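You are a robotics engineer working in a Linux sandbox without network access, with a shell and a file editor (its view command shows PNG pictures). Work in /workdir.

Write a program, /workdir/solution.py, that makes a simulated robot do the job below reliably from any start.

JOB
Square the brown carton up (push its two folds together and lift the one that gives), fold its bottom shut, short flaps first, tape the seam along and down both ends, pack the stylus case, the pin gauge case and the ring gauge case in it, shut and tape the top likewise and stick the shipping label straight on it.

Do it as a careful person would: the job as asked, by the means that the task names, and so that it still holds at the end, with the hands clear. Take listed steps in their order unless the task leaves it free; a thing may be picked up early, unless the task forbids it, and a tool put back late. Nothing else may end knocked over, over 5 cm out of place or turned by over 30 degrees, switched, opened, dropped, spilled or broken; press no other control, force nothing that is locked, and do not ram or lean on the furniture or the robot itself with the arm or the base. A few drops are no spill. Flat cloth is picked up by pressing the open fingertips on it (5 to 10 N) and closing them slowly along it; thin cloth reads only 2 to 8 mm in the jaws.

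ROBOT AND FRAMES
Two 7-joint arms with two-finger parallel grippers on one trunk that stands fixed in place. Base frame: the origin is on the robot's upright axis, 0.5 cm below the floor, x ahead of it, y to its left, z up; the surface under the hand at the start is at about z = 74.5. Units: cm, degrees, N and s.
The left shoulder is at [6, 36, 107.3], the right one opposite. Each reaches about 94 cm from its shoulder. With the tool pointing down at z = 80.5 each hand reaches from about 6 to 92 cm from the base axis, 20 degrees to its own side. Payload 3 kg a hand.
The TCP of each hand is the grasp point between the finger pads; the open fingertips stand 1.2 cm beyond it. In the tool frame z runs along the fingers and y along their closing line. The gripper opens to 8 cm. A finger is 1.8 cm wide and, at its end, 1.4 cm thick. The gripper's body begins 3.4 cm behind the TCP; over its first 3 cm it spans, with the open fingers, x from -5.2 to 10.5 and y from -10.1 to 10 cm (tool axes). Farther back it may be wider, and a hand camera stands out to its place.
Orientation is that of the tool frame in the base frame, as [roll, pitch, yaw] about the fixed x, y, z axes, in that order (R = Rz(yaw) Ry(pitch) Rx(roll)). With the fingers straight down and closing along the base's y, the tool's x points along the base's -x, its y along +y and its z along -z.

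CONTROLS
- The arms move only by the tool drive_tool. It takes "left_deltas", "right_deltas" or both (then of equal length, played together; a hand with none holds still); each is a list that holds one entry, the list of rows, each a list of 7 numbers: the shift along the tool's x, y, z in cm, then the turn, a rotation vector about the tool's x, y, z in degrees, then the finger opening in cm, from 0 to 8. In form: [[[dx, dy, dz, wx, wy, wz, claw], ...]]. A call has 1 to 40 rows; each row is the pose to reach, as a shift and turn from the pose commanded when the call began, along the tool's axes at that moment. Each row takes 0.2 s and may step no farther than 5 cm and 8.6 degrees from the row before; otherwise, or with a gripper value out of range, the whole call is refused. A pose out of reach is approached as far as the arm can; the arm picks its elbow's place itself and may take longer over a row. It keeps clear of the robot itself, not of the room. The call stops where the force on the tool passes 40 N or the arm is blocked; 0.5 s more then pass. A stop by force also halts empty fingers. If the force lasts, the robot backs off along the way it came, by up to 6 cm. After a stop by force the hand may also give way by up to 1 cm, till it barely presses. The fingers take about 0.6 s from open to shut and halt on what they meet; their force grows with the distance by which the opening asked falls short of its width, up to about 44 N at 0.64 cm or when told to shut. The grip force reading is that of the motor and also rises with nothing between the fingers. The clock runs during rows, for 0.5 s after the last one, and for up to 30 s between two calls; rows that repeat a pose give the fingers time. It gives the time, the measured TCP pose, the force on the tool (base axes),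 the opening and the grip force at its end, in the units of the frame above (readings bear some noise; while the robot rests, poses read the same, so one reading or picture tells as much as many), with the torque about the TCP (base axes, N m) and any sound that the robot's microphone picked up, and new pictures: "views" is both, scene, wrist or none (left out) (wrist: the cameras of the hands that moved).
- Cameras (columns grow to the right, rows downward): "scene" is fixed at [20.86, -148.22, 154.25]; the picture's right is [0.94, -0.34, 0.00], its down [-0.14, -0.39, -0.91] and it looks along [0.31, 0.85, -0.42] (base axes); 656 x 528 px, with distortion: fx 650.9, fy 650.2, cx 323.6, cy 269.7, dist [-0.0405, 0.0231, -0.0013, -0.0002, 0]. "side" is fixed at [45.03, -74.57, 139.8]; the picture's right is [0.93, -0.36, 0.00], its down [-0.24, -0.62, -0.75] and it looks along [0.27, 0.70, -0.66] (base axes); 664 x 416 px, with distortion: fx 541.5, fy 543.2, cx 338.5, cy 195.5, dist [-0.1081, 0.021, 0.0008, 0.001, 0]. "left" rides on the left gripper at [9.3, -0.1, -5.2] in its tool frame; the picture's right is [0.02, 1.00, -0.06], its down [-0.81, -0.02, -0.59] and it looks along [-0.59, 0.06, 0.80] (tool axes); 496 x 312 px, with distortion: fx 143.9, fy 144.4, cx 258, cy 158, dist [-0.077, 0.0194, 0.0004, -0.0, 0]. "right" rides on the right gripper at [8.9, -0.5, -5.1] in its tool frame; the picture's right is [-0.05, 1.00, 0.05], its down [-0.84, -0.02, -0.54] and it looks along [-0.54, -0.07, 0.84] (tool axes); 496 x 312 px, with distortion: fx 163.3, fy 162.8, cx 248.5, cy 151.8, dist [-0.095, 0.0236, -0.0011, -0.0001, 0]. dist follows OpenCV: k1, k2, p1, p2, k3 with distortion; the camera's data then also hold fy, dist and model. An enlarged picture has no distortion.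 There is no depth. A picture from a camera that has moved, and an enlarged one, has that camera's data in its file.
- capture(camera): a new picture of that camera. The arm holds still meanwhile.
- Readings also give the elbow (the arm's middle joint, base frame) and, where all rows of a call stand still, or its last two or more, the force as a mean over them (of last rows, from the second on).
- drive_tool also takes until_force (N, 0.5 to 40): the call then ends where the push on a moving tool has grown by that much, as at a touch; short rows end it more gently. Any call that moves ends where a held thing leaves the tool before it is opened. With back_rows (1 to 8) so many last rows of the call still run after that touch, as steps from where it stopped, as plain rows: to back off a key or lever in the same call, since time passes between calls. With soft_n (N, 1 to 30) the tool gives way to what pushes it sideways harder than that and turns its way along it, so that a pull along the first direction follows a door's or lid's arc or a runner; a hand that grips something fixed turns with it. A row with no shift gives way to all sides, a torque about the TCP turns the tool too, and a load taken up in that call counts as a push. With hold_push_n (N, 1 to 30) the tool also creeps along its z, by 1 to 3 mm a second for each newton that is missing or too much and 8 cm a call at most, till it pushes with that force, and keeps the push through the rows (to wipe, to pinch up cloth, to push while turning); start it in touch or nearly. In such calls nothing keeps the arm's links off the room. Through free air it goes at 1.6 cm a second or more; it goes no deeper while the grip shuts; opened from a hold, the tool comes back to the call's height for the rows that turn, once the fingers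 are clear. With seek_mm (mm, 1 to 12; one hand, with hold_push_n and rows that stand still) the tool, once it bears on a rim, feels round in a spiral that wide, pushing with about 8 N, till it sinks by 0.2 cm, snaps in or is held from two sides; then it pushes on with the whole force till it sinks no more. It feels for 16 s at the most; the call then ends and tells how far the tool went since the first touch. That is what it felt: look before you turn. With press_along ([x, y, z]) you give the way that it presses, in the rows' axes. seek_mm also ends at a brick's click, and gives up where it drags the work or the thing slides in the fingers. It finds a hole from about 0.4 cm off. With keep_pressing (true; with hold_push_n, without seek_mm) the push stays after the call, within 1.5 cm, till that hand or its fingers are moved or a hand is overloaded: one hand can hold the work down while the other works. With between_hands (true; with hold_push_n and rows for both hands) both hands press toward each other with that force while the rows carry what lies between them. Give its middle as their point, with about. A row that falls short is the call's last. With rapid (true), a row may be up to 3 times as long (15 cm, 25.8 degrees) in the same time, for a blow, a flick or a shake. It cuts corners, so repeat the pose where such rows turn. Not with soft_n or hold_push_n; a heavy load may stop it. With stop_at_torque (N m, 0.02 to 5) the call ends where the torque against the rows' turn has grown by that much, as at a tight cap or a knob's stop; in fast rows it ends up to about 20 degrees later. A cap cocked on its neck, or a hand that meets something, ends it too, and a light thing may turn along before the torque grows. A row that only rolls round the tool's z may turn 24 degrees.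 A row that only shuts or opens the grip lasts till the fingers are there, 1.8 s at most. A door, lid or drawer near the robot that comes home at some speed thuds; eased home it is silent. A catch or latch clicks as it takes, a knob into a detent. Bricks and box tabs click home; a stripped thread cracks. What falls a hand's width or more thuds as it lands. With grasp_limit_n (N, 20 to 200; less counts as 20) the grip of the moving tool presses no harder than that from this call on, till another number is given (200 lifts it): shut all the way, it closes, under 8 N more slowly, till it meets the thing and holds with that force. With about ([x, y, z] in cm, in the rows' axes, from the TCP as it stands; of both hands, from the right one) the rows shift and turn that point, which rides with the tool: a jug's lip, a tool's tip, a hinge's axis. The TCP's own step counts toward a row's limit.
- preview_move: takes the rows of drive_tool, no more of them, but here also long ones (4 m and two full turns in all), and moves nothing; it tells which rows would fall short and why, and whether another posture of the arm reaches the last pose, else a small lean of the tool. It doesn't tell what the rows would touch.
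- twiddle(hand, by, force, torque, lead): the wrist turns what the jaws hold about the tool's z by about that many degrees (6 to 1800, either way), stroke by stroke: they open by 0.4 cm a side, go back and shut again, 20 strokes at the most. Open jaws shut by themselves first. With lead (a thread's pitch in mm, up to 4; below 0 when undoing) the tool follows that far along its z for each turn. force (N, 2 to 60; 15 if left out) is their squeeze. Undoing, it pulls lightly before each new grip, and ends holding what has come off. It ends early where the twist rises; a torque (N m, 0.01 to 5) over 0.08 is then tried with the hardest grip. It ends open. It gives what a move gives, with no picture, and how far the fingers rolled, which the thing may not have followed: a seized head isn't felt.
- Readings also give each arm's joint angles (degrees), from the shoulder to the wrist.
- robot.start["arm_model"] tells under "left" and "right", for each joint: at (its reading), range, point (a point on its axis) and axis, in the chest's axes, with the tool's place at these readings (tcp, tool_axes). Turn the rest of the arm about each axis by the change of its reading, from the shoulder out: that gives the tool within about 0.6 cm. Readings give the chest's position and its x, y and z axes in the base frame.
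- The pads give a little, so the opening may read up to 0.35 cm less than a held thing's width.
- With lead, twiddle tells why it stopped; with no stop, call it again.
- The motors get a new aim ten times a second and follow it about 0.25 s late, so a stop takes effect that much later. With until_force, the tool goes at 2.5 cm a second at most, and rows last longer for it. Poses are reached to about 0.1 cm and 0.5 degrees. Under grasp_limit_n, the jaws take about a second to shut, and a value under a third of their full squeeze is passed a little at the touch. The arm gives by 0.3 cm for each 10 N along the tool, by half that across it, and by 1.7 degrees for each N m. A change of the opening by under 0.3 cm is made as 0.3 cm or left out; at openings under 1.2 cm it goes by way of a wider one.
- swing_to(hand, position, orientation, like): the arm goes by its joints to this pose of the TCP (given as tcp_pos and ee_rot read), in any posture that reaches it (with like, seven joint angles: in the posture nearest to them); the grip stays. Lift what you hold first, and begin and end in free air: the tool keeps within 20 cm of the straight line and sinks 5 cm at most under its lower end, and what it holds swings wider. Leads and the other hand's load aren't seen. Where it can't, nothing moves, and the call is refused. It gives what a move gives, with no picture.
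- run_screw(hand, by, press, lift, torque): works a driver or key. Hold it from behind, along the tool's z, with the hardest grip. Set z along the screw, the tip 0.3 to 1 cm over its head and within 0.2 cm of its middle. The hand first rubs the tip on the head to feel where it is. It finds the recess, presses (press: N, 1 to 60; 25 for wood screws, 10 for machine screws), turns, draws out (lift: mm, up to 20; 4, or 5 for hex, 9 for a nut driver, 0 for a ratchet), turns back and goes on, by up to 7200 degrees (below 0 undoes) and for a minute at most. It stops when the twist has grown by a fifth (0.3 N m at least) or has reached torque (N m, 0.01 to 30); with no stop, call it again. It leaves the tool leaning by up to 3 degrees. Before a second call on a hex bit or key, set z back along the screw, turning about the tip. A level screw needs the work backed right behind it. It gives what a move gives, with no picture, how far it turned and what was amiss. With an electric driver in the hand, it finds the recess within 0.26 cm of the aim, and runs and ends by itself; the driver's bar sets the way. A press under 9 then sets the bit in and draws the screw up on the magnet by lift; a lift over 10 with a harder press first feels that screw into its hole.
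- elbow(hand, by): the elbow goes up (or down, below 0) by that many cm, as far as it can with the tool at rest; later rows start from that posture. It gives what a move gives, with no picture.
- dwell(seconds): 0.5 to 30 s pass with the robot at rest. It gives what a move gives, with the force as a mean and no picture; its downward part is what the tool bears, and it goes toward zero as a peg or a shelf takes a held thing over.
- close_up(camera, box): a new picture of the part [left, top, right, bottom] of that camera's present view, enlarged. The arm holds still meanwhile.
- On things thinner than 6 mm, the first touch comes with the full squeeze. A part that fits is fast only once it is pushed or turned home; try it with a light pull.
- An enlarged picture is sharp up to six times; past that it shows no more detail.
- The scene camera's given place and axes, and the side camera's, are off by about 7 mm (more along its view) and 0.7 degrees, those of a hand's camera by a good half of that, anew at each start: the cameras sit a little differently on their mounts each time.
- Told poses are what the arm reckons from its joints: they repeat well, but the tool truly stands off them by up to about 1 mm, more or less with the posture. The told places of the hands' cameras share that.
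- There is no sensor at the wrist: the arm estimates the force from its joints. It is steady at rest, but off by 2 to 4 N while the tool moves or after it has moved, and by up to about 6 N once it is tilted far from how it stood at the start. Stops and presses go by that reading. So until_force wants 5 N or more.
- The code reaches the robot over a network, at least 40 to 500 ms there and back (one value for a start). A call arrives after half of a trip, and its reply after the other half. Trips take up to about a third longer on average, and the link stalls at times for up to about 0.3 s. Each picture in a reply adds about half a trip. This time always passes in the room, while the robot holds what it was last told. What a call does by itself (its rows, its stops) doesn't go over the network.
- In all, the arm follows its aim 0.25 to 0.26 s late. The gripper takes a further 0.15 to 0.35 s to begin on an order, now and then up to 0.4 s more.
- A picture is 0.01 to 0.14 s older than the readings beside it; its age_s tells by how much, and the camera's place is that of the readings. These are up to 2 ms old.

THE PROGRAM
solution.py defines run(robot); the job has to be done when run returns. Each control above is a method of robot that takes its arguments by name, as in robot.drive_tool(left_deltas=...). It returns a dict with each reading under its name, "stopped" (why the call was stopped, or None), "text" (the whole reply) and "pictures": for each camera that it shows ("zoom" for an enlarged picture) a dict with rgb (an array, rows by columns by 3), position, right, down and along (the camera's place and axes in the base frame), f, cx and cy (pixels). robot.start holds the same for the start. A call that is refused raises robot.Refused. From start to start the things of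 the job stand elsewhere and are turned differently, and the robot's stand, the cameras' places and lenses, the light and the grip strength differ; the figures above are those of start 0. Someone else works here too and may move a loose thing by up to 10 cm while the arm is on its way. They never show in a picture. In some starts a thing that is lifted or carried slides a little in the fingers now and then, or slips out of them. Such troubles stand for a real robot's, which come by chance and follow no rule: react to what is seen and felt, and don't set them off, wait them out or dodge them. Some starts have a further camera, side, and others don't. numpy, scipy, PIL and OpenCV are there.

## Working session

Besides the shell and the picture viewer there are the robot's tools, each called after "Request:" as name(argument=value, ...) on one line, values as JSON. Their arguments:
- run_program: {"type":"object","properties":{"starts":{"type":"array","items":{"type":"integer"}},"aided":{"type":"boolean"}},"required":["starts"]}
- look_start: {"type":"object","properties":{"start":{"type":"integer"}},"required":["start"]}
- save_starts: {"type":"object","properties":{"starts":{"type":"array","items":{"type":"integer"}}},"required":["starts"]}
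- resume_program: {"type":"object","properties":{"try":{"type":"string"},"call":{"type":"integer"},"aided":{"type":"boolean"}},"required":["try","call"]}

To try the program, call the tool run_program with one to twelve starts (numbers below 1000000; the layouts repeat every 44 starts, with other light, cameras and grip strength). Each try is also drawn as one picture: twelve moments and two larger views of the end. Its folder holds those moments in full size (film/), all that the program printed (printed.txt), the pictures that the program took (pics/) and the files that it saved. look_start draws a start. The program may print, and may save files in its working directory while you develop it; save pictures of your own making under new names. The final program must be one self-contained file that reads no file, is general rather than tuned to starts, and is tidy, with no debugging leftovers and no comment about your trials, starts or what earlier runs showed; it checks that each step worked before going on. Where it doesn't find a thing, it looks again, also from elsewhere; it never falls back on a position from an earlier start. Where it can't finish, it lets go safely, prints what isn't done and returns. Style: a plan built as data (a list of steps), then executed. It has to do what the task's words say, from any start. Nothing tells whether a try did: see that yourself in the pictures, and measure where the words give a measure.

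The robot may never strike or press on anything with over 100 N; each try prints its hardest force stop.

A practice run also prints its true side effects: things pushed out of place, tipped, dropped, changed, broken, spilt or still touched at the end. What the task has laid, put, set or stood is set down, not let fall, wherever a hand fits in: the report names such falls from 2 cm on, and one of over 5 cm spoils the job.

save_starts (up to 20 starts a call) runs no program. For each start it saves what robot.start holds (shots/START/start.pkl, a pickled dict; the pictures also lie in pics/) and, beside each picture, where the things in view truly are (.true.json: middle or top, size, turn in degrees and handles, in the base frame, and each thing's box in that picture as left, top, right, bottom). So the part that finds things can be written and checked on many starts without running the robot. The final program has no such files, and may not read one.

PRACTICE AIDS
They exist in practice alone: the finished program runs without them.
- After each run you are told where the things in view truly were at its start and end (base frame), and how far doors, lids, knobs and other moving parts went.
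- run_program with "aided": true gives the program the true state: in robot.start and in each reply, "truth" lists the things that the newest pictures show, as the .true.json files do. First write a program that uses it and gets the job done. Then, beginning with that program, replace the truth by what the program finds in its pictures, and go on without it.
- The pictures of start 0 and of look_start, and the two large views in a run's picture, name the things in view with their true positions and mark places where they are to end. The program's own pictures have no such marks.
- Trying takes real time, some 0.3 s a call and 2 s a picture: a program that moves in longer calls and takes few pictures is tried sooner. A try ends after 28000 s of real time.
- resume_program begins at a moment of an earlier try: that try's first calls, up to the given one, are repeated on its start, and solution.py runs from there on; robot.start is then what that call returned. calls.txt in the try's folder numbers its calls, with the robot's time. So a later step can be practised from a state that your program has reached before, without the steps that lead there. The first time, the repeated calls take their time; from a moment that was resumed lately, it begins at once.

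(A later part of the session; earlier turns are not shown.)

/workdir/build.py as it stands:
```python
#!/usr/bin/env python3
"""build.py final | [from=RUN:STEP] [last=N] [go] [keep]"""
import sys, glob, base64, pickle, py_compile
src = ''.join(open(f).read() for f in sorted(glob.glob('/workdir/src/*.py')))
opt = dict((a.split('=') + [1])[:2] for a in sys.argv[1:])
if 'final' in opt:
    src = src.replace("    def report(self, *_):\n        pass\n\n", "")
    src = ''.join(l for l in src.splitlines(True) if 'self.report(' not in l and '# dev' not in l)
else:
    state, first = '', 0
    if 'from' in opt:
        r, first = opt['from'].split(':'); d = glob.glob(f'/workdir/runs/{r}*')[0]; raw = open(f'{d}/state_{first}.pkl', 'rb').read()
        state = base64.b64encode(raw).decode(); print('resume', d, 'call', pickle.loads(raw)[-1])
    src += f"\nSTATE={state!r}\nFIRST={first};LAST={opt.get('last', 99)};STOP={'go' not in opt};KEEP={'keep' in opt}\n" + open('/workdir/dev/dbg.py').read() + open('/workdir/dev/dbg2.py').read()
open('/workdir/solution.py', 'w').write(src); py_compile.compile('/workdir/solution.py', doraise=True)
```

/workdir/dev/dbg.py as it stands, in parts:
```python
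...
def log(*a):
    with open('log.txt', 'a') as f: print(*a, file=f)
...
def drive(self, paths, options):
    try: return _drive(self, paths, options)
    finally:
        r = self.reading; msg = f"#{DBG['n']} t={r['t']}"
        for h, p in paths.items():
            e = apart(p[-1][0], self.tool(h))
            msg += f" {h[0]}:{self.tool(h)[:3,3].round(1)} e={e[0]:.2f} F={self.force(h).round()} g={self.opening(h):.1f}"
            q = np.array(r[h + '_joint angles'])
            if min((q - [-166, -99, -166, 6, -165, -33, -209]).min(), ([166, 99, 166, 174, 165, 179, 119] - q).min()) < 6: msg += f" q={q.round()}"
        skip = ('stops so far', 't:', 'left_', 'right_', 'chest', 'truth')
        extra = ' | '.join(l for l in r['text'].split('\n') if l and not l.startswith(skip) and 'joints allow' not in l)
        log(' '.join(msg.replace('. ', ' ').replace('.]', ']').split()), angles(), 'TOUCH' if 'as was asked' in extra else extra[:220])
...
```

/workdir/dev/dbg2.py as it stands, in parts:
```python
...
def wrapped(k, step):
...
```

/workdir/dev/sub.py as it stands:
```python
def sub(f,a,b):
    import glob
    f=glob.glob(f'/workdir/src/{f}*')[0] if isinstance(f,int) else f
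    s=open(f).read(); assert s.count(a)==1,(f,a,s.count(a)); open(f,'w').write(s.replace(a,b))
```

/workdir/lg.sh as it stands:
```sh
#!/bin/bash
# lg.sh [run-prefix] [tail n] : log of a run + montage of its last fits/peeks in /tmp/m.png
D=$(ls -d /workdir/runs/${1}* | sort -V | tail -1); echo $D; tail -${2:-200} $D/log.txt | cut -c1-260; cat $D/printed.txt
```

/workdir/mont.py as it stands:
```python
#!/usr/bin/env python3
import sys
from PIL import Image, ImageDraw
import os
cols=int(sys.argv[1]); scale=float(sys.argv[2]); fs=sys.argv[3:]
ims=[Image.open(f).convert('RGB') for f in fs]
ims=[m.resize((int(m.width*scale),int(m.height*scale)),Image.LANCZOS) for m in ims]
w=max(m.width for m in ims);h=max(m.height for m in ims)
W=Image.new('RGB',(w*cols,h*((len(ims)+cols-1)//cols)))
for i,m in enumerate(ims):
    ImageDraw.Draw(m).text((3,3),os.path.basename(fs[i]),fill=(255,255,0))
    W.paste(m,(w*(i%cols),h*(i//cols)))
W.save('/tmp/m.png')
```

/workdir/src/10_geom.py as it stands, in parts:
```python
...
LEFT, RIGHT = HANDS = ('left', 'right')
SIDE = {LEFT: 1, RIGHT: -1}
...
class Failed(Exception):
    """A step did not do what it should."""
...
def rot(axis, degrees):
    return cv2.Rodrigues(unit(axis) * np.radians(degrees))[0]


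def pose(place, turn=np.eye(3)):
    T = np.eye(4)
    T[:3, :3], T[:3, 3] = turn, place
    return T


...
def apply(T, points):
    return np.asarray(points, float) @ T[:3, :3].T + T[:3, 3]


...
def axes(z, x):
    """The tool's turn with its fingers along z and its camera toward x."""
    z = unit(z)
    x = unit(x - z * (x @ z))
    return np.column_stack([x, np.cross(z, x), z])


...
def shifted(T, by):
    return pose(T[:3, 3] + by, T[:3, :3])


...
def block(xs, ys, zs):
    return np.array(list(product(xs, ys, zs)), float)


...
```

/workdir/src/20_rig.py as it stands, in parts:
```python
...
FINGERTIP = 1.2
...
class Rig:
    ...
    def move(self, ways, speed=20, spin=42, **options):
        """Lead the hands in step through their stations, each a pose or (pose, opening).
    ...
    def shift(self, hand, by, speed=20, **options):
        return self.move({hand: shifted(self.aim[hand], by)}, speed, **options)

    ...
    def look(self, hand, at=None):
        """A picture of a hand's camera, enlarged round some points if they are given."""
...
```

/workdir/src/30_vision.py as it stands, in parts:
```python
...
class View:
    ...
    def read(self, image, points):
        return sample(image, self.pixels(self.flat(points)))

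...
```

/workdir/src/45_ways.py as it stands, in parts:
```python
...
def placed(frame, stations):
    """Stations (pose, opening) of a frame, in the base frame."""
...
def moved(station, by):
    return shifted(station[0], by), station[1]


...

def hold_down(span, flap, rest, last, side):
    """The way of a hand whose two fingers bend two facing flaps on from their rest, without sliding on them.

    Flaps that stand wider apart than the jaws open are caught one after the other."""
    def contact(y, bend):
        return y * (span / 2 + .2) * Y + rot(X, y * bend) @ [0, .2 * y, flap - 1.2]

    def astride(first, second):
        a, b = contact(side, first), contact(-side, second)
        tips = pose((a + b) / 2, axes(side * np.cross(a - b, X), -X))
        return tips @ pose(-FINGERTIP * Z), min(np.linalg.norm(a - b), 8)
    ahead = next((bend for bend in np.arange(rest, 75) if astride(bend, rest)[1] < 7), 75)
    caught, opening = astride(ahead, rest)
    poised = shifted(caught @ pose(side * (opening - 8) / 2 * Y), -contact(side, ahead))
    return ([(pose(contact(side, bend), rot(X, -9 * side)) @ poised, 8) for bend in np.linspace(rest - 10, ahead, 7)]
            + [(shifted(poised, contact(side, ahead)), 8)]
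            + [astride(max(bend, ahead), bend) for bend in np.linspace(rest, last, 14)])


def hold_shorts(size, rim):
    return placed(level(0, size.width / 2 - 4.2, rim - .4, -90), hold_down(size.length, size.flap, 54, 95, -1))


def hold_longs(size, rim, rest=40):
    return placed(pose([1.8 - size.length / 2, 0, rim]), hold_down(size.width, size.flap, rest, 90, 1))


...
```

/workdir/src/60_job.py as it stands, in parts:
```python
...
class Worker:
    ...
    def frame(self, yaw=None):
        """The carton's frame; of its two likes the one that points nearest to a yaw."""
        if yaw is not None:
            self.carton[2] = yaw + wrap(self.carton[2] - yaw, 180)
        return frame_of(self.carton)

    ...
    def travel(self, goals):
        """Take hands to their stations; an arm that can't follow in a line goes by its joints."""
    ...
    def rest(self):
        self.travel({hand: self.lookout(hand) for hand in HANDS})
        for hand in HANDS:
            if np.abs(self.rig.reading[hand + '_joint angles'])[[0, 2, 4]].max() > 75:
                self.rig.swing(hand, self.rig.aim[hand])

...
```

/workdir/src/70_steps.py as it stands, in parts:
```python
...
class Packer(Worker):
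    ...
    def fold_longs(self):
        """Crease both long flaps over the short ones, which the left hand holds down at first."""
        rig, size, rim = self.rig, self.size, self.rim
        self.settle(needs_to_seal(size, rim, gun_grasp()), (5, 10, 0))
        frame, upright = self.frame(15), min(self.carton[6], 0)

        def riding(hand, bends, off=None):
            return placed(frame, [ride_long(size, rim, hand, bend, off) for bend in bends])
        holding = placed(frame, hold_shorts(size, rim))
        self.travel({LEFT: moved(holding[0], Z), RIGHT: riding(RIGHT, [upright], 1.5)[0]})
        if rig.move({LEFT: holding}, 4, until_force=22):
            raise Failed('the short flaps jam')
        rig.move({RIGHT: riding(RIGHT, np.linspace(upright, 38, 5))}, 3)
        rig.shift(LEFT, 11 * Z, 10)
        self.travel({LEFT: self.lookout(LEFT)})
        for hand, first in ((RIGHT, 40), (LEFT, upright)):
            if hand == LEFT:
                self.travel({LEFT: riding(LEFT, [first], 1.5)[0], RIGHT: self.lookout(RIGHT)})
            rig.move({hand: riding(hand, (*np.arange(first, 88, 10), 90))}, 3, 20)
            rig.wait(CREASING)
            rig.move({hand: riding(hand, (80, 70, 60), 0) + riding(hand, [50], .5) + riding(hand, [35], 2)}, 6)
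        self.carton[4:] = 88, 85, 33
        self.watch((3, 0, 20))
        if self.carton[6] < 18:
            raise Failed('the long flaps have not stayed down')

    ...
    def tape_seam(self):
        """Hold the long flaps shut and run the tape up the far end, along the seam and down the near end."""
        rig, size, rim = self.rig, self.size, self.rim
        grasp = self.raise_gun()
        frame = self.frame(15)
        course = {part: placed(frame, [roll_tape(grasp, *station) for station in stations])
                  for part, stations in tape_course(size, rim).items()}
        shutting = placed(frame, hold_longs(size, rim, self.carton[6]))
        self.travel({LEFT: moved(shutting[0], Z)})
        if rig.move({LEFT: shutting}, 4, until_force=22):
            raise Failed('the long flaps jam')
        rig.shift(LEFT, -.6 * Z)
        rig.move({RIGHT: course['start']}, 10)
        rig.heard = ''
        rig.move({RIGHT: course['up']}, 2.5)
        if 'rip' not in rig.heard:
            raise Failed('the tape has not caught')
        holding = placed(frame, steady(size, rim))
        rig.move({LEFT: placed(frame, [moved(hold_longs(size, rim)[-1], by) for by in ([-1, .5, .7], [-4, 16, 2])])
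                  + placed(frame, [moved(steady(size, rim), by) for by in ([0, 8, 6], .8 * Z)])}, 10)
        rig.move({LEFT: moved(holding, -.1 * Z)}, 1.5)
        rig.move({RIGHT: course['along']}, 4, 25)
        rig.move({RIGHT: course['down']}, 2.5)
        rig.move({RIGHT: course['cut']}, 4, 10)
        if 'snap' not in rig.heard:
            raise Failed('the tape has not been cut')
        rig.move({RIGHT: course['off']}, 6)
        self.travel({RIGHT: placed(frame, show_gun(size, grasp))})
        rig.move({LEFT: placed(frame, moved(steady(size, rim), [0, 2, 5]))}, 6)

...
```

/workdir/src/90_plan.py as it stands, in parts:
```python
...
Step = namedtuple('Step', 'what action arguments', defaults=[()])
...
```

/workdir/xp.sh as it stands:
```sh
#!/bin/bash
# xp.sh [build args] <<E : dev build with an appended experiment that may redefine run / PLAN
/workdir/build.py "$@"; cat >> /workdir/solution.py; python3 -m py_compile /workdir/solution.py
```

```bash
cd /workdir && ./lg.sh 0 200 | cut -c1-200 | sed -n '/grasp/,$p'
```

```text
   grasp 0.68 5.13 2.64 7.82 
#296 t=777.5 l:[ 45.6 -20.3 95.3] e=0.18 F=[-1 1 0] g=8.0 bt=27 ft=25 lt=84 rt=84 
#297 t=784.8 l:[ 47.3 -23.9 88.2] e=1.92 F=[ 1 -1 3] g=2.4 bt=27 ft=24 lt=84 rt=84 @56.7,-23.6,75.6,-140 TOUCH
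!! Failed('the long flaps jam') ['tape_seam:1595']
```

```bash
cd /workdir && python3 - <<'E'
exec(open('dev/sub.py').read())
s=open('src/45_ways.py').read()
a=s.index('def hold_down'); b=s.index('def hold_shorts')
s=s[:a]+'''def hold_down(span, flap, rest, last, side):
    """The way of a hand whose two fingertips follow the edges of two facing flaps down from their rest.

    Where the edges stand farther apart than the fingertips, one of them is brought in first."""
    def edge(y, bend):
        return y * (span / 2 + .2) * Y + rot(X, y * bend) @ [0, .2 * y, flap - .15]

    def gap(first, second):
        return edge(side, first) - edge(-side, second)

    def astride(first, second):
        across = gap(first, second)
        return pose(edge(side, first) - across / 2, axes(side * np.cross(across, X), -X)) @ pose(-FINGERTIP * Z)
    ahead = next((bend for bend in np.arange(rest, 75) if np.linalg.norm(gap(bend, rest)) < 9.1), 75)
    poised = shifted(astride(ahead, rest), -edge(side, ahead))
    bends = [(max(bend, ahead), bend) for bend in np.linspace(rest, last, 30)]
    gaps = np.linalg.norm([gap(*pair) for pair in bends], axis=1)
    return ([(pose(edge(side, bend), rot(X, -6 * side)) @ poised, 8) for bend in np.linspace(rest - 5, ahead, 6)]
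            + [(astride(*pair), opening) for pair, opening in zip(bends, np.clip(8 + gaps - gaps[0], 1.5, 8))])


'''+s[b:]
open('src/45_ways.py','w').write(s)
E
./build.py from=088:16
```

```text
resume /workdir/runs/088_start2 call 283
```

Request:
resume_program(try="088_start2", call=283, aided=true)

```text
start 2: the program ran to its end; ended at 785 s after 16 calls; force stops 0; side effects: parcel back top is still touched; parcel gun is still touched; picture: runs/091_start2/film.png
truly, at the start (base frame, cm): brown carton middle [64.6, -13.0, 75.0], turned -87.0 degrees; stylus case middle [64.8, 15.0, 76.2], turned -15.0 degrees; brown carton inside top [60.2, -13.2, 82.4], turned -87.0 degrees; pin gauge case middle [62.2, 3.1, 76.4], turned -134.0 degrees; ring gauge case middle [76.2, 5.6, 76.5], turned -95.0 degrees; shipping label middle [86.7, 12.5, 82.4], turned -100.0 degrees; brown carton back bottom flap middle [56.6, -27.9, 75.9], turned to 0.0 degrees (shut 90.0, open 0.0); brown carton right bottom flap middle [57.2, -30.5, 75.3], turned to -0.0 degrees (shut 90.0, open 0.0); brown carton back wall middle [65.3, -27.4, 75.9], turned to 178.0 degrees (shut 90.0, open 0.0); brown carton right wall middle [65.5, -30.1, 75.3], turned to 2.0 degrees (shut 90.0, open 0.0); brown carton front bottom flap middle [55.9, -13.5, 75.0], turned to 0.0 degrees (shut 90.0, open 0.0); brown carton left bottom flap middle [56.1, -10.8, 75.7], turned to 0.0 degrees (shut 90.0, open 0.0); brown carton back top flap middle [74.0, -27.0, 75.9], turned to 0.0 degrees (shut 90.0, open 0.0); brown carton right top flap middle [73.8, -29.6, 75.3], turned to -0.0 degrees (shut 90.0, open 0.0); brown carton left wall middle [64.5, -10.4, 75.7], turned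 to 2.0 degrees (shut 90.0, open 0.0); brown carton front top flap middle [73.3, -12.6, 75.0], turned to 0.0 degrees (shut 90.0, open 0.0)
truly, at the end (base frame, cm): brown carton middle [60.6, -30.0, 80.1], turned -144.0 degrees; stylus case middle [60.0, -20.2, 76.9], turned 124.0 degrees; pin gauge case middle [56.0, 31.8, 76.4], turned -167.0 degrees; ring gauge case middle [76.2, 5.6, 76.5], turned -95.0 degrees; shipping label middle [86.7, 12.5, 82.4], turned -100.0 degrees; red tape gun middle [64.0, -29.4, 116.6], turned -69.0 degrees; brown carton right top flap middle [51.1, -27.7, 85.1], turned to 83.2 degrees (shut 90.0, open 0.0); brown carton back top flap middle [52.8, -19.1, 88.5], turned to 23.5 degrees (shut 90.0, open 0.0); brown carton right wall middle [48.1, -29.8, 80.1], turned to 89.9 degrees (shut 90.0, open 0.0); brown carton back wall middle [51.9, -17.9, 80.1], turned to 90.1 degrees (shut 90.0, open 0.0); brown carton front top flap middle [59.6, -28.7, 88.4], turned to 25.5 degrees (shut 90.0, open 0.0); brown carton left top flap middle [61.4, -20.3, 85.1], turned to 83.3 degrees (shut 90.0, open 0.0); brown carton back bottom flap middle [54.1, -20.9, 75.0], turned to 90.0 degrees (shut 90.0, open 0.0); brown carton front bottom flap middle [58.4, -27.0, 75.0], turned to 90.0 degrees (shut 90.0, open 0.0); brown carton left wall middle [64.4, -18.1, 80.1], turned to 89.9 degrees (shut 90.0, open 0.0); brown carton left bottom flap middle [61.4, -20.3, 75.4], turned to 89.7 degrees (shut 90.0, open 0.0)
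truly, parts that move: brown carton back bottom flap turns from 90 (shut) to 0 (open) degrees: 0 at the start, 0 to 90 on the way, 90 at the end; brown carton right bottom flap turns from 90 (shut) to 0 (open) degrees: -0 at the start, -0 to -0 on the way, -0 at the end; brown carton back wall turns from 90 (shut) to 0 (open) degrees: 178 at the start, 90.1 to 178 on the way, 90.1 at the end; brown carton right wall turns from 90 (shut) to 0 (open) degrees: 2 at the start, 2 to 89.9 on the way, 89.9 at the end; brown carton front bottom flap turns from 90 (shut) to 0 (open) degrees: 0 at the start, 0 to 90 on the way, 90 at the end; brown carton left bottom flap turns from 90 (shut) to 0 (open) degrees: 0 at the start, 0 to 89.7 on the way, 89.7 at the end; brown carton back top flap turns from 90 (shut) to 0 (open) degrees: 0 at the start, 0 to 27.1 on the way, 23.5 at the end; brown carton right top flap turns from 90 (shut) to 0 (open) degrees: -0 at the start, -0 to 83.7 on the way, 83.2 at the end
```

```bash
cd /workdir && ./lg.sh 0 200 | cut -c1-200 | sed -n '/grasp/,$p'
```

```text
   grasp 0.61 5.56 2.68 8.93 
#296 t=777.7 l:[ 46.8 -23.1 94.4] e=0.22 F=[-1 0 -0] g=8.0 bt=27 ft=25 lt=84 rt=84 
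#297 t=784.3 l:[ 47.2 -23.9 90.3] e=3.92 F=[ 1 -1 3] g=1.5 bt=24 ft=26 lt=83 rt=83 @56.3,-24,75.6,-144 TOUCH
!! Failed('the long flaps jam') ['tape_seam:1597']
```

```bash
cd /workdir && ./xp.sh from=088:16 <<'E'
def x(self):
    rig, size, rim = self.rig, self.size, self.rim
    shutting = placed(self.frame(15), hold_longs(size, rim, self.carton[6]))
    self.travel({LEFT: moved(shutting[0], Z)})
    for a,b in ((0,7),(7,11),(11,15),(15,20),(20,36)):
        rig.move({LEFT: shutting[a:b]}, 4, until_force=22)
        rig.look(RIGHT); rig.look(RIGHT, apply(self.frame(), block((-10,-4),(-7,7),(8,18))))
PLAN=[wrapped(16, Step('x', x))]
E
```

```text
resume /workdir/runs/088_start2 call 283
```

Request:
resume_program(try="088_start2", call=283, aided=true)

```text
start 2: the program ran to its end; ended at 768 s after 16 calls; force stops 0; side effects: parcel back top is still touched; parcel front top is still touched; picture: runs/092_start2/film.png
truly, at the start (base frame, cm): brown carton middle [64.6, -13.0, 75.0], turned -87.0 degrees; stylus case middle [64.8, 15.0, 76.2], turned -15.0 degrees; brown carton inside top [60.2, -13.2, 82.4], turned -87.0 degrees; pin gauge case middle [62.2, 3.1, 76.4], turned -134.0 degrees; ring gauge case middle [76.2, 5.6, 76.5], turned -95.0 degrees; shipping label middle [86.7, 12.5, 82.4], turned -100.0 degrees; brown carton back bottom flap middle [56.6, -27.9, 75.9], turned to 0.0 degrees (shut 90.0, open 0.0); brown carton right bottom flap middle [57.2, -30.5, 75.3], turned to -0.0 degrees (shut 90.0, open 0.0); brown carton back wall middle [65.3, -27.4, 75.9], turned to 178.0 degrees (shut 90.0, open 0.0); brown carton right wall middle [65.5, -30.1, 75.3], turned to 2.0 degrees (shut 90.0, open 0.0);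 brown carton front bottom flap middle [55.9, -13.5, 75.0], turned to 0.0 degrees (shut 90.0, open 0.0); brown carton left bottom flap middle [56.1, -10.8, 75.7], turned to 0.0 degrees (shut 90.0, open 0.0); brown carton back top flap middle [74.0, -27.0, 75.9], turned to 0.0 degrees (shut 90.0, open 0.0); brown carton right top flap middle [73.8, -29.6, 75.3], turned to -0.0 degrees (shut 90.0, open 0.0); brown carton left wall middle [64.5, -10.4, 75.7], turned to 2.0 degrees (shut 90.0, open 0.0); brown carton front top flap middle [73.3, -12.6, 75.0], turned to 0.0 degrees (shut 90.0, open 0.0)
truly, at the end (base frame, cm): brown carton middle [57.9, -27.7, 80.1], turned -153.0 degrees; pin gauge case middle [56.0, 31.8, 76.4], turned -167.0 degrees; ring gauge case middle [76.2, 5.6, 76.5], turned -95.0 degrees; shipping label middle [86.7, 12.5, 82.4], turned -100.0 degrees; brown carton right top flap middle [48.9, -24.0, 84.7], turned to 89.7 degrees (shut 90.0, open 0.0); brown carton right wall middle [45.6, -25.7, 80.1], turned to 89.9 degrees (shut 90.0, open 0.0); brown carton back top flap middle [52.8, -17.8, 85.1], turned to 89.7 degrees (shut 90.0, open 0.0); brown carton front top flap middle [56.2, -24.4, 85.1], turned to 89.8 degrees (shut 90.0, open 0.0); brown carton right bottom flap middle [48.9, -24.0, 75.4], turned to 89.7 degrees (shut 90.0, open 0.0); brown carton back wall middle [51.1, -14.5, 80.1], turned to 90.1 degrees (shut 90.0, open 0.0); brown carton back bottom flap middle [52.8, -17.8, 75.0], turned to 90.0 degrees (shut 90.0, open 0.0); brown carton left top flap middle [60.1, -18.2, 84.7], turned to 89.7 degrees (shut 90.0, open 0.0); brown carton left wall middle [63.4, -16.5, 80.1], turned to 89.9 degrees (shut 90.0, open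 0.0); red tape gun middle [80.4, -51.2, 77.7], turned 36.0 degrees
truly, parts that move: brown carton back bottom flap turns from 90 (shut) to 0 (open) degrees: 0 at the start, 0 to 90 on the way, 90 at the end; brown carton right bottom flap turns from 90 (shut) to 0 (open) degrees: -0 at the start, -0 to 89.7 on the way, 89.7 at the end; brown carton back wall turns from 90 (shut) to 0 (open) degrees: 178 at the start, 90.1 to 178 on the way, 90.1 at the end; brown carton right wall turns from 90 (shut) to 0 (open) degrees: 2 at the start, 2 to 89.9 on the way, 89.9 at the end; brown carton front bottom flap turns from 90 (shut) to 0 (open) degrees: 0 at the start, 0 to 90 on the way, 90 at the end; brown carton left bottom flap turns from 90 (shut) to 0 (open) degrees: 0 at the start, 0 to 0 on the way, 0 at the end; brown carton back top flap turns from 90 (shut) to 0 (open) degrees: 0 at the start, 0 to 89.7 on the way, 89.7 at the end; brown carton right top flap turns from 90 (shut) to 0 (open) degrees: -0 at the start, -0 to 89.7 on the way, 89.7 at the end
```

```bash
cd /workdir && ./lg.sh 0 200 | cut -c1-200; ./mont.py 3 0.6 $(ls runs/092*/pics/*zoom.png | tail -5)
```

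```text
/workdir/runs/092_start2
== 16 x (call 283)
#284 t=752.2 l:[ 46.8 -23.1 94.4] e=0.15 F=[ 0 1 -0] g=8.0 bt=27 ft=25 lt=84 rt=84 
#285 t=754.5 l:[ 47.2 -23.9 92.8] e=0.13 F=[-0 1 4] g=8.0 bt=27 ft=27 lt=84 rt=84 
#288 t=756.9 l:[ 47.2 -23.9 92.6] e=0.39 F=[ 0 -1 9] g=6.0 bt=31 ft=31 lt=84 rt=84 
#291 t=759.3 l:[ 47.2 -24 92 ] e=0.45 F=[-1 -1 11] g=4.2 bt=40 ft=39 lt=86 rt=86 
#294 t=761.9 l:[ 47.2 -23.9 91 ] e=0.43 F=[-2 3 11] g=2.1 bt=52 ft=50 lt=87 rt=87 
#297 t=766.6 l:[ 47.2 -23.9 86.5] e=0.25 F=[ 1 -1 5] g=1.6 bt=90 ft=90 lt=90 rt=90 
== end (call 299)
```

View /tmp/m.png

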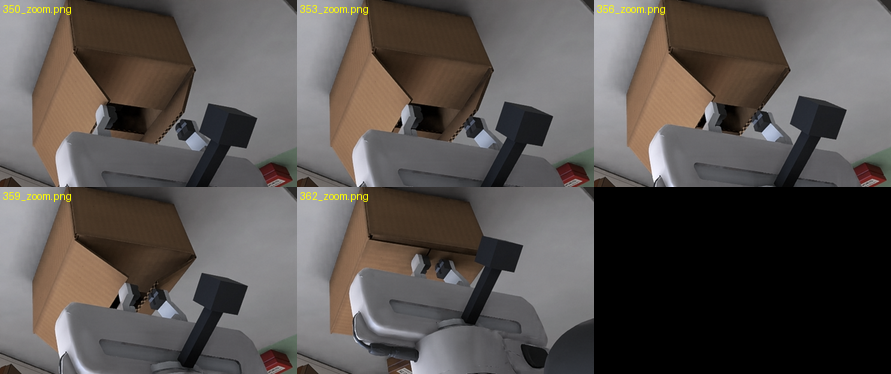

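```bash
cd /workdir && ./lg.sh 091 200 | cut -c1-200; tail -3 runs/091*/calls.txt | cut -c1-400; ls runs/091*/film
```

```text
/workdir/runs/091_start2
== 16 tape the top (call 283)
#284 t=752.0 r:[ 77.6 -55.6 92.6] e=0.24 F=[-2 1 1] g=8.0 bt=27 ft=25 lt=84 rt=84 
   tape gun 0.86 74.15 -58.07 36.35 74.86 0.99 | true [80.4, -51.2, 77.7] 36.0 
   tape gun 0.80 74.15 -58.15 36.63 74.86 1.00 | true [80.4, -51.2, 77.7] 36.0 
#287 t=754.7 r:[ 77.6 -55.7 81.5] e=0.21 F=[-1 1 -1] g=6.0 bt=27 ft=25 lt=84 rt=84 @54.4,-20.4,75.6,-156 
#288 t=757.1 r:[ 78.1 -55.4 77.5] e=0.26 F=[-1 0 1] g=6.0 bt=27 ft=25 lt=84 rt=84 
#289 t=759.0 r:[ 78.1 -55.4 77.6] e=0.24 F=[-1 1 1] g=2.2 bt=27 ft=25 lt=84 rt=84 
#290 t=760.6 r:[ 77.8 -55.6 83.5] e=0.27 F=[-1 0 -3] g=2.2 bt=27 ft=25 lt=84 rt=84 
#291 t=762.6 r:[ 69.8 -55.5 91.5] e=0.22 F=[-0 1 -6] g=2.2 bt=27 ft=25 lt=84 rt=84 
#292 t=768.9 r:[ 62.4 -29.9 120.9] e=0.04 F=[ 2 2 -4] g=2.2 bt=27 ft=25 lt=84 rt=84 
#293 t=772.7 l:[ 45.7 -23.8 122.6] e=0.25 F=[-2 0 -1] g=8.0 bt=27 ft=25 lt=84 rt=84 
   grasp 0.61 5.56 2.68 8.93 
#296 t=777.7 l:[ 46.8 -23.1 94.4] e=0.22 F=[-1 0 -0] g=8.0 bt=27 ft=25 lt=84 rt=84 
#297 t=784.3 l:[ 47.2 -23.9 90.3] e=3.92 F=[ 1 -1 3] g=1.5 bt=24 ft=26 lt=83 rt=83 @56.3,-24,75.6,-144 TOUCH
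!! Failed('the long flaps jam') ['tape_seam:1597']
297 784.3 s drive_tool
298 784.5 s capture
299 785.0 s close_up
00_748s.png
01_748s.png
02_748s.png
03_785s.png
04_785s.png
05_785s.png
06_785s.png
07_785s.png
08_785s.png
09_785s.png
10_785s.png
11_785s.png
```

```bash
cd /workdir && python3 - <<'E'
exec(open('dev/sub.py').read())
sub(45,"rot(X, y * bend) @ [0, .2 * y, flap - .15]","rot(X, y * bend) @ [0, .2 * y, flap] - .55 * Z")
sub(45,"np.linspace(rest - 5, ahead, 6)]","np.linspace(rest - 2, ahead, 6)]")
sub(45,"for bend in np.linspace(rest, last, 30)]","for bend in rest + (last - rest) * np.linspace(0, 1, 32) ** 2]")
sub(70,'''        if rig.move({LEFT: shutting}, 4, until_force=22):
            raise Failed('the long flaps jam')
        rig.shift(LEFT, -.6 * Z)
''','''        rig.move({LEFT: shutting}, 2.5)
''')
sub(70,'''        if rig.move({LEFT: holding}, 4, until_force=22):
            raise Failed('the short flaps jam')
''','''        rig.move({LEFT: holding}, 2.5)
''')
sub(70,"moved(holding[0], Z)","moved(holding[0], 2 * Z)")
sub(70,"moved(shutting[0], Z)","moved(shutting[0], 2 * Z)")
E
./build.py from=088:16
```

```text
resume /workdir/runs/088_start2 call 283
```

Request:
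resume_program(try="088_start2", call=283, aided=true)

```text
start 2: the program ran to its end; ended at 779 s after 15 calls; force stops 0; side effects: parcel gun is still touched; picture: runs/093_start2/film.png
truly, at the start (base frame, cm): brown carton middle [64.6, -13.0, 75.0], turned -87.0 degrees; stylus case middle [64.8, 15.0, 76.2], turned -15.0 degrees; brown carton inside top [60.2, -13.2, 82.4], turned -87.0 degrees; pin gauge case middle [62.2, 3.1, 76.4], turned -134.0 degrees; ring gauge case middle [76.2, 5.6, 76.5], turned -95.0 degrees; shipping label middle [86.7, 12.5, 82.4], turned -100.0 degrees; brown carton back bottom flap middle [56.6, -27.9, 75.9], turned to 0.0 degrees (shut 90.0, open 0.0); brown carton right bottom flap middle [57.2, -30.5, 75.3], turned to -0.0 degrees (shut 90.0, open 0.0); brown carton back wall middle [65.3, -27.4, 75.9], turned to 178.0 degrees (shut 90.0, open 0.0); brown carton right wall middle [65.5, -30.1, 75.3], turned to 2.0 degrees (shut 90.0, open 0.0); brown carton front bottom flap middle [55.9, -13.5, 75.0], turned to 0.0 degrees (shut 90.0, open 0.0); brown carton left bottom flap middle [56.1, -10.8, 75.7], turned to 0.0 degrees (shut 90.0, open 0.0); brown carton back top flap middle [74.0, -27.0, 75.9], turned to 0.0 degrees (shut 90.0, open 0.0); brown carton right top flap middle [73.8, -29.6, 75.3], turned to -0.0 degrees (shut 90.0, open 0.0); brown carton left wall middle [64.5, -10.4, 75.7], turned to 2.0 degrees (shut 90.0, open 0.0); brown carton front top flap middle [73.3, -12.6, 75.0], turned to 0.0 degrees (shut 90.0, open 0.0)
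truly, at the end (base frame, cm): brown carton middle [57.3, -27.2, 80.1], turned -156.0 degrees; stylus case middle [58.9, -17.7, 76.9], turned 113.0 degrees; pin gauge case middle [56.0, 31.8, 76.4], turned -167.0 degrees; ring gauge case middle [76.2, 5.6, 76.5], turned -95.0 degrees; shipping label middle [86.7, 12.5, 82.4], turned -100.0 degrees; red tape gun middle [64.0, -29.3, 116.6], turned -76.0 degrees; brown carton right top flap middle [48.5, -22.9, 85.1], turned to 83.7 degrees (shut 90.0, open 0.0); brown carton back top flap middle [52.1, -15.1, 88.4], turned to 27.1 degrees (shut 90.0, open 0.0); brown carton front top flap middle [56.7, -25.8, 88.4], turned to 24.6 degrees (shut 90.0, open 0.0); brown carton right wall middle [45.2, -24.4, 80.1], turned to 89.9 degrees (shut 90.0, open 0.0); brown carton left top flap middle [60.2, -17.8, 85.1], turned to 83.6 degrees (shut 90.0, open 0.0); brown carton back wall middle [51.4, -13.6, 80.1], turned to 90.1 degrees (shut 90.0, open 0.0); brown carton back bottom flap middle [52.9, -17.0, 75.0], turned to 90.0 degrees (shut 90.0, open 0.0); brown carton front bottom flap middle [55.9, -23.8, 75.0], turned to 90.0 degrees (shut 90.0, open 0.0); brown carton left wall middle [63.5, -16.4, 80.1], turned to 89.9 degrees (shut 90.0, open 0.0); brown carton left bottom flap middle [60.2, -17.8, 75.4], turned to 89.7 degrees (shut 90.0, open 0.0)
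truly, parts that move: brown carton back bottom flap turns from 90 (shut) to 0 (open) degrees: 0 at the start, 0 to 90 on the way, 90 at the end; brown carton right bottom flap turns from 90 (shut) to 0 (open) degrees: -0 at the start, -0 to -0 on the way, -0 at the end; brown carton back wall turns from 90 (shut) to 0 (open) degrees: 178 at the start, 90.1 to 178 on the way, 90.1 at the end; brown carton right wall turns from 90 (shut) to 0 (open) degrees: 2 at the start, 2 to 89.9 on the way, 89.9 at the end; brown carton front bottom flap turns from 90 (shut) to 0 (open) degrees: 0 at the start, 0 to 90 on the way, 90 at the end; brown carton left bottom flap turns from 90 (shut) to 0 (open) degrees: 0 at the start, 0 to 89.7 on the way, 89.7 at the end; brown carton back top flap turns from 90 (shut) to 0 (open) degrees: 0 at the start, 0 to 27.1 on the way, 27.1 at the end; brown carton right top flap turns from 90 (shut) to 0 (open) degrees: -0 at the start, -0 to 83.7 on the way, 83.7 at the end
solution.py:48: RuntimeWarning: invalid value encountered in divide
  return np.asarray(v, float) / np.linalg.norm(v)
```

```bash
cd /workdir && ./lg.sh 0 200 | cut -c1-200 | sed -n '/grasp/,$p'
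```

```text
   grasp 0.68 4.81 2.72 7.20 
#296 t=777.8 l:[ 47 -23.5 94.8] e=0.25 F=[-1 0 -0] g=8.0 bt=27 ft=25 lt=84 rt=84 
!! Traceback (most recent call last):
  File "solution.py", line 1839, in action
    try: return step.action(packer, *a)
                ~~~~~~~~~~~^^^^^^^^^^^^
  File "solution.py", line 1595, in tape_seam
    rig.move({LEFT: shutting}, 2.5)
    ~~~~~~~~^^^^^^^^^^^^^^^^^^^^^^^
  File "solution.py", line 199, in move
    count = max(int(np.ceil(seconds / .2)), 1)
                ~~~^^^^^^^^^^^^^^^^^^^^^^^
ValueError: cannot convert float NaN to integer
 ['tape_seam:1595', 'move:199']
solution.py:48: RuntimeWarning: invalid value encountered in divide
  return np.asarray(v, float) / np.linalg.norm(v)
```

```bash
cd /workdir && python3 - <<'E'
exec(open('dev/sub.py').read())
sub(45,"[0, .2 * y, flap] - .55 * Z","[0, .2 * y, flap - .1] - .45 * Z")
E
./build.py from=088:16
```

```text
resume /workdir/runs/088_start2 call 283
```

Request:
resume_program(try="088_start2", call=283, aided=true)

```text
start 2: the program ran to its end; ended at 794 s after 18 calls; force stops 1, the hardest at 50 N; side effects: parcel back top is still touched; parcel front top is still touched; parcel gun is still touched; picture: runs/094_start2/film.png
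truly, at the start (base frame, cm): brown carton middle [64.6, -13.0, 75.0], turned -87.0 degrees; stylus case middle [64.8, 15.0, 76.2], turned -15.0 degrees; brown carton inside top [60.2, -13.2, 82.4], turned -87.0 degrees; pin gauge case middle [62.2, 3.1, 76.4], turned -134.0 degrees; ring gauge case middle [76.2, 5.6, 76.5], turned -95.0 degrees; shipping label middle [86.7, 12.5, 82.4], turned -100.0 degrees; brown carton back bottom flap middle [56.6, -27.9, 75.9], turned to 0.0 degrees (shut 90.0, open 0.0); brown carton right bottom flap middle [57.2, -30.5, 75.3], turned to -0.0 degrees (shut 90.0, open 0.0); brown carton back wall middle [65.3, -27.4, 75.9], turned to 178.0 degrees (shut 90.0, open 0.0); brown carton right wall middle [65.5, -30.1, 75.3], turned to 2.0 degrees (shut 90.0, open 0.0); brown carton front bottom flap middle [55.9, -13.5, 75.0], turned to 0.0 degrees (shut 90.0, open 0.0); brown carton left bottom flap middle [56.1, -10.8, 75.7], turned to 0.0 degrees (shut 90.0, open 0.0); brown carton back top flap middle [74.0, -27.0, 75.9], turned to 0.0 degrees (shut 90.0, open 0.0); brown carton right top flap middle [73.8, -29.6, 75.3], turned to -0.0 degrees (shut 90.0, open 0.0); brown carton left wall middle [64.5, -10.4, 75.7], turned to 2.0 degrees (shut 90.0, open 0.0); brown carton front top flap middle [73.3, -12.6, 75.0], turned to 0.0 degrees (shut 90.0, open 0.0)
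truly, at the end (base frame, cm): brown carton middle [57.5, -27.2, 80.1], turned -156.0 degrees; stylus case middle [59.0, -17.7, 76.9], turned 113.0 degrees; pin gauge case middle [56.0, 31.8, 76.4], turned -167.0 degrees; ring gauge case middle [76.2, 5.6, 76.5], turned -95.0 degrees; shipping label middle [86.7, 12.5, 82.4], turned -100.0 degrees; brown carton right top flap middle [48.7, -23.0, 84.7], turned to 89.8 degrees (shut 90.0, open 0.0); brown carton right wall middle [45.3, -24.5, 80.1], turned to 89.9 degrees (shut 90.0, open 0.0); red tape gun middle [72.4, -12.8, 94.6], turned -157.0 degrees; brown carton front top flap middle [56.0, -23.8, 85.1], turned to 90.1 degrees (shut 90.0, open 0.0); brown carton back top flap middle [52.9, -17.0, 85.1], turned to 90.0 degrees (shut 90.0, open 0.0); brown carton right bottom flap middle [48.7, -23.0, 75.4], turned to 89.7 degrees (shut 90.0, open 0.0); brown carton back wall middle [51.4, -13.6, 80.1], turned to 90.1 degrees (shut 90.0, open 0.0); brown carton left top flap middle [60.3, -17.8, 84.7], turned to 89.8 degrees (shut 90.0, open 0.0); brown carton front bottom flap middle [56.0, -23.8, 75.0], turned to 90.0 degrees (shut 90.0, open 0.0); brown carton back bottom flap middle [52.9, -17.0, 75.0], turned to 90.0 degrees (shut 90.0, open 0.0); brown carton left bottom flap middle [60.3, -17.8, 75.4], turned to 89.7 degrees (shut 90.0, open 0.0)
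truly, parts that move: brown carton back bottom flap turns from 90 (shut) to 0 (open) degrees: 0 at the start, 0 to 90 on the way, 90 at the end; brown carton right bottom flap turns from 90 (shut) to 0 (open) degrees: -0 at the start, -0 to 89.7 on the way, 89.7 at the end; brown carton back wall turns from 90 (shut) to 0 (open) degrees: 178 at the start, 90.1 to 178 on the way, 90.1 at the end; brown carton right wall turns from 90 (shut) to 0 (open) degrees: 2 at the start, 2 to 89.9 on the way, 89.9 at the end; brown carton front bottom flap turns from 90 (shut) to 0 (open) degrees: 0 at the start, 0 to 90 on the way, 90 at the end; brown carton left bottom flap turns from 90 (shut) to 0 (open) degrees: 0 at the start, 0 to 89.7 on the way, 89.7 at the end; brown carton back top flap turns from 90 (shut) to 0 (open) degrees: 0 at the start, 0 to 90.3 on the way, 90 at the end; brown carton right top flap turns from 90 (shut) to 0 (open) degrees: -0 at the start, -0 to 90 on the way, 89.8 at the end
```

```bash
cd /workdir && ./lg.sh 0 200 | cut -c1-200 | sed -n '/grasp/,$p'
```

```text
   grasp 0.68 4.85 2.71 7.51 
#296 t=778.1 l:[ 47 -23.4 94.8] e=0.24 F=[-2 -0 -0] g=8.0 bt=27 ft=25 lt=84 rt=84 
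#297 t=787.2 l:[ 47.2 -23.8 86.9] e=0.26 F=[-1 -0 5] g=1.6 bt=87 ft=87 lt=90 rt=90 
#298 t=788.6 l:[ 47.2 -23.8 86.4] e=0.58 F=[-2 2 13] g=1.6 bt=90 ft=90 lt=90 rt=90 
#299 t=793.0 r:[ 71.1 -13.2 98.9] e=0.67 F=[ 1 3 -4] g=2.2 bt=90 ft=90 lt=90 rt=90 the right upper arm leant on something, up to 42 N | hardest press of base, trunk or arm so far: 39 N | stopped in ro
!! Failed('stopped in row 17 (left hand): the force on the tool passed its limit at 50 N (the readings are from after the stop) (forearm on the other arm); the commanded pose is now the measured one')
```

```bash
cd /workdir && python3 - <<'E'
s=open('dev/dbg.py').read()
s=s.replace("""msg += f" q={q.round()}"
""","""msg += f" q={q.round()}"
            if r[h + '_elbow'][1] * SIDE[h] < 16: msg += f" el={np.round(r[h + '_elbow'])}"
""")
open('dev/dbg.py','w').write(s)
E
cat dev/kin.py | head -60; ./xp.sh from=088:16 <<'E'
def x(self):
    r=self.rig.reading
    for h in HANDS: log(h, r[h+'_joint angles'], r[h+'_elbow'], r[h+'_tcp_pos'])
    log(self.rig.robot.start.get('arm_model'))
PLAN=[wrapped(16, Step('x', x))]
E
```

```text
import numpy as np
from scipy.spatial.transform import Rotation as Rot
LO=np.array([-164,-99,-164,6,-164,-33,-209.]); HI=np.array([164,99,164,174,164,179,119.])
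SH={'left':np.array([6,36,107.3]),'right':np.array([6,-36,107.3])}
SG={'right':np.ones(7),'left':np.array([-1,1,-1,1,-1,1,-1.])}
HOME=np.array([0,0,0,120,0,60,0.])
OFF=np.array([[0,0,0],[0,0,0],[0,0,31.6],[8.25,0,0],[-8.25,0,38.4],[0,0,0],[-8.8,0,0]],float)
def chain(h,q):
    p=SH[h].copy();R=np.eye(3);P=[];A=[];Rs=[]
    sg=SG[h]
    for i,a in enumerate(np.radians(q)*sg):
        p=p+R@OFF[i];c,s=np.cos(a),np.sin(a)
        R=R@(np.array([[c,0,s],[0,1,0],[-s,0,c]]) if i%2 else np.array([[c,-s,0],[s,c,0],[0,0,1]]))
        P.append(p);A.append(sg[i]*R[:,1 if i%2 else 2]);Rs.append(R)
    T=np.eye(4);T[:3,:3]=R;T[:3,3]=p+20.7*R[:,2]
    return T,np.array(P),np.array(A),Rs
def ik(h,T,q,it=30,pull=0.,home=HOME):
    q=np.array(q,float)
    for k in range(it):
        F,P,A,_=chain(h,q)
        e=np.r_[(T[:3,3]-F[:3,3])/30,Rot.from_matrix(T[:3,:3]@F[:3,:3].T).as_rotvec()]
        J=np.vstack([np.cross(A,F[:3,3]-P).T/30,A.T])
        Ji=J.T@np.linalg.inv(J@J.T+1e-3*np.eye(6))
        d=np.degrees(Ji@e)
        if pull and k<it-6:
            gq=(home-q)*np.array([1,1,1,.3,.5,.3,.1])+2*np.maximum(0,LO+25-q)-2*np.maximum(0,q-HI+25)
            d+=pull*(np.eye(7)-Ji@J)@gq
        elif np.linalg.norm(e)<1e-3: break
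        q=np.clip(q+d*min(1,20/(np.abs(d).max()+1e-9)),LO,HI)
    return q,np.linalg.norm(e)*30
def margin(q): return np.minimum(q-LO,HI-q).min()
def follow(h,Ts,q=HOME,pull=.1,show=True):
    from lib0 import blend,gap
    A=chain(h,q)[0]
    for B in Ts:
        d,a=gap(A,B);n=max(1,int(max(d/5,a/10)));worst=0;m=999
        for k in range(n):
            q,e=ik(h,blend(A,B,(k+1)/n),q,12,pull);worst=max(worst,e);m=min(m,margin(q))
        A=B;P=chain(h,q)[1]
        if show: print(h,'q',q.round(0),'err %.1f margin %.0f'%(worst,m),'elbow',P[3].round(0),'wrist',P[5].round(0))
    return q
resume /workdir/runs/088_start2 call 283
```

Request:
resume_program(try="094_start2", call=299)

```text
start 2: the program ran to its end; ended at 793 s after 0 calls; force stops 1, the hardest at 52 N; side effects: parcel back top is still touched; parcel front top is still touched; parcel gun is still touched; picture: runs/095_start2/film.png
truly, at the start (base frame, cm): brown carton middle [64.6, -13.0, 75.0], turned -87.0 degrees; stylus case middle [64.8, 15.0, 76.2], turned -15.0 degrees; brown carton inside top [60.2, -13.2, 82.4], turned -87.0 degrees; pin gauge case middle [62.2, 3.1, 76.4], turned -134.0 degrees; ring gauge case middle [76.2, 5.6, 76.5], turned -95.0 degrees; shipping label middle [86.7, 12.5, 82.4], turned -100.0 degrees; brown carton back bottom flap middle [56.6, -27.9, 75.9], turned to 0.0 degrees (shut 90.0, open 0.0); brown carton right bottom flap middle [57.2, -30.5, 75.3], turned to -0.0 degrees (shut 90.0, open 0.0); brown carton back wall middle [65.3, -27.4, 75.9], turned to 178.0 degrees (shut 90.0, open 0.0); brown carton right wall middle [65.5, -30.1, 75.3], turned to 2.0 degrees (shut 90.0, open 0.0); brown carton front bottom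 flap middle [55.9, -13.5, 75.0], turned to 0.0 degrees (shut 90.0, open 0.0); brown carton left bottom flap middle [56.1, -10.8, 75.7], turned to 0.0 degrees (shut 90.0, open 0.0); brown carton back top flap middle [74.0, -27.0, 75.9], turned to 0.0 degrees (shut 90.0, open 0.0); brown carton right top flap middle [73.8, -29.6, 75.3], turned to -0.0 degrees (shut 90.0, open 0.0); brown carton left wall middle [64.5, -10.4, 75.7], turned to 2.0 degrees (shut 90.0, open 0.0); brown carton front top flap middle [73.3, -12.6, 75.0], turned to 0.0 degrees (shut 90.0, open 0.0)
truly, at the end (base frame, cm): brown carton middle [57.5, -27.4, 80.1], turned -156.0 degrees; pin gauge case middle [56.0, 31.8, 76.4], turned -167.0 degrees; ring gauge case middle [76.2, 5.6, 76.5], turned -95.0 degrees; shipping label middle [86.7, 12.5, 82.4], turned -100.0 degrees; brown carton right top flap middle [48.7, -23.3, 84.7], turned to 89.7 degrees (shut 90.0, open 0.0); brown carton right wall middle [45.3, -24.8, 80.1], turned to 89.9 degrees (shut 90.0, open 0.0); red tape gun middle [72.4, -12.8, 94.5], turned -157.0 degrees; brown carton back top flap middle [52.9, -17.2, 85.1], turned to 90.0 degrees (shut 90.0, open 0.0); brown carton front top flap middle [56.0, -24.0, 85.1], turned to 90.1 degrees (shut 90.0, open 0.0); brown carton right bottom flap middle [48.7, -23.3, 75.4], turned to 89.7 degrees (shut 90.0, open 0.0); brown carton back wall middle [51.4, -13.9, 80.1], turned to 90.1 degrees (shut 90.0, open 0.0); brown carton back bottom flap middle [52.9, -17.2, 75.0], turned to 90.0 degrees (shut 90.0, open 0.0); brown carton left top flap middle [60.2, -18.0, 84.7], turned to 89.7 degrees (shut 90.0, open 0.0); brown carton left wall middle [63.6, -16.5, 80.1], turned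 to 89.9 degrees (shut 90.0, open 0.0); carton leaflet middle [98.1, -19.5, 88.1], turned -89.0 degrees; label feeder middle [89.3, 12.0, 78.6], turned -100.0 degrees
truly, parts that move: brown carton back bottom flap turns from 90 (shut) to 0 (open) degrees: 0 at the start, 0 to 90 on the way, 90 at the end; brown carton right bottom flap turns from 90 (shut) to 0 (open) degrees: -0 at the start, -0 to 89.7 on the way, 89.7 at the end; brown carton back wall turns from 90 (shut) to 0 (open) degrees: 178 at the start, 90.1 to 178 on the way, 90.1 at the end; brown carton right wall turns from 90 (shut) to 0 (open) degrees: 2 at the start, 2 to 89.9 on the way, 89.9 at the end; brown carton front bottom flap turns from 90 (shut) to 0 (open) degrees: 0 at the start, 0 to 0 on the way, 0 at the end; brown carton left bottom flap turns from 90 (shut) to 0 (open) degrees: 0 at the start, 0 to 0 on the way, 0 at the end; brown carton back top flap turns from 90 (shut) to 0 (open) degrees: 0 at the start, 0 to 90.3 on the way, 90 at the end; brown carton right top flap turns from 90 (shut) to 0 (open) degrees: -0 at the start, -0 to 90 on the way, 89.7 at the end
```

```bash
cd /workdir && ./lg.sh 0 200 | cut -c1-200
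```

```text
/workdir/runs/095_start2
== 16 x (call 283)
left [-96.7, -52.7, 142.1, 80.4, 34.4, 58.9, 61.9] [14.48, 7.69, 121.3] [47.11, -23.76, 86.49]
right [13.7, 53.4, -19.7, 70.1, 83.7, 112.5, 57.2] [35.79, -31.58, 119.91] [71.12, -13.15, 99.0]
{'left': {'at': [8.76, -12.59, 6.14, 131.8, 1.51, 60.74, 14.02], 'range': [[-164.0, 164.0], [-99.0, 99.0], [-164.0, 164.0], [6.0, 174.0], [-164.0, 164.0], [-33.0, 179.0], [-209.0, 119.0]], 'point': [[
== end (call 283)
```

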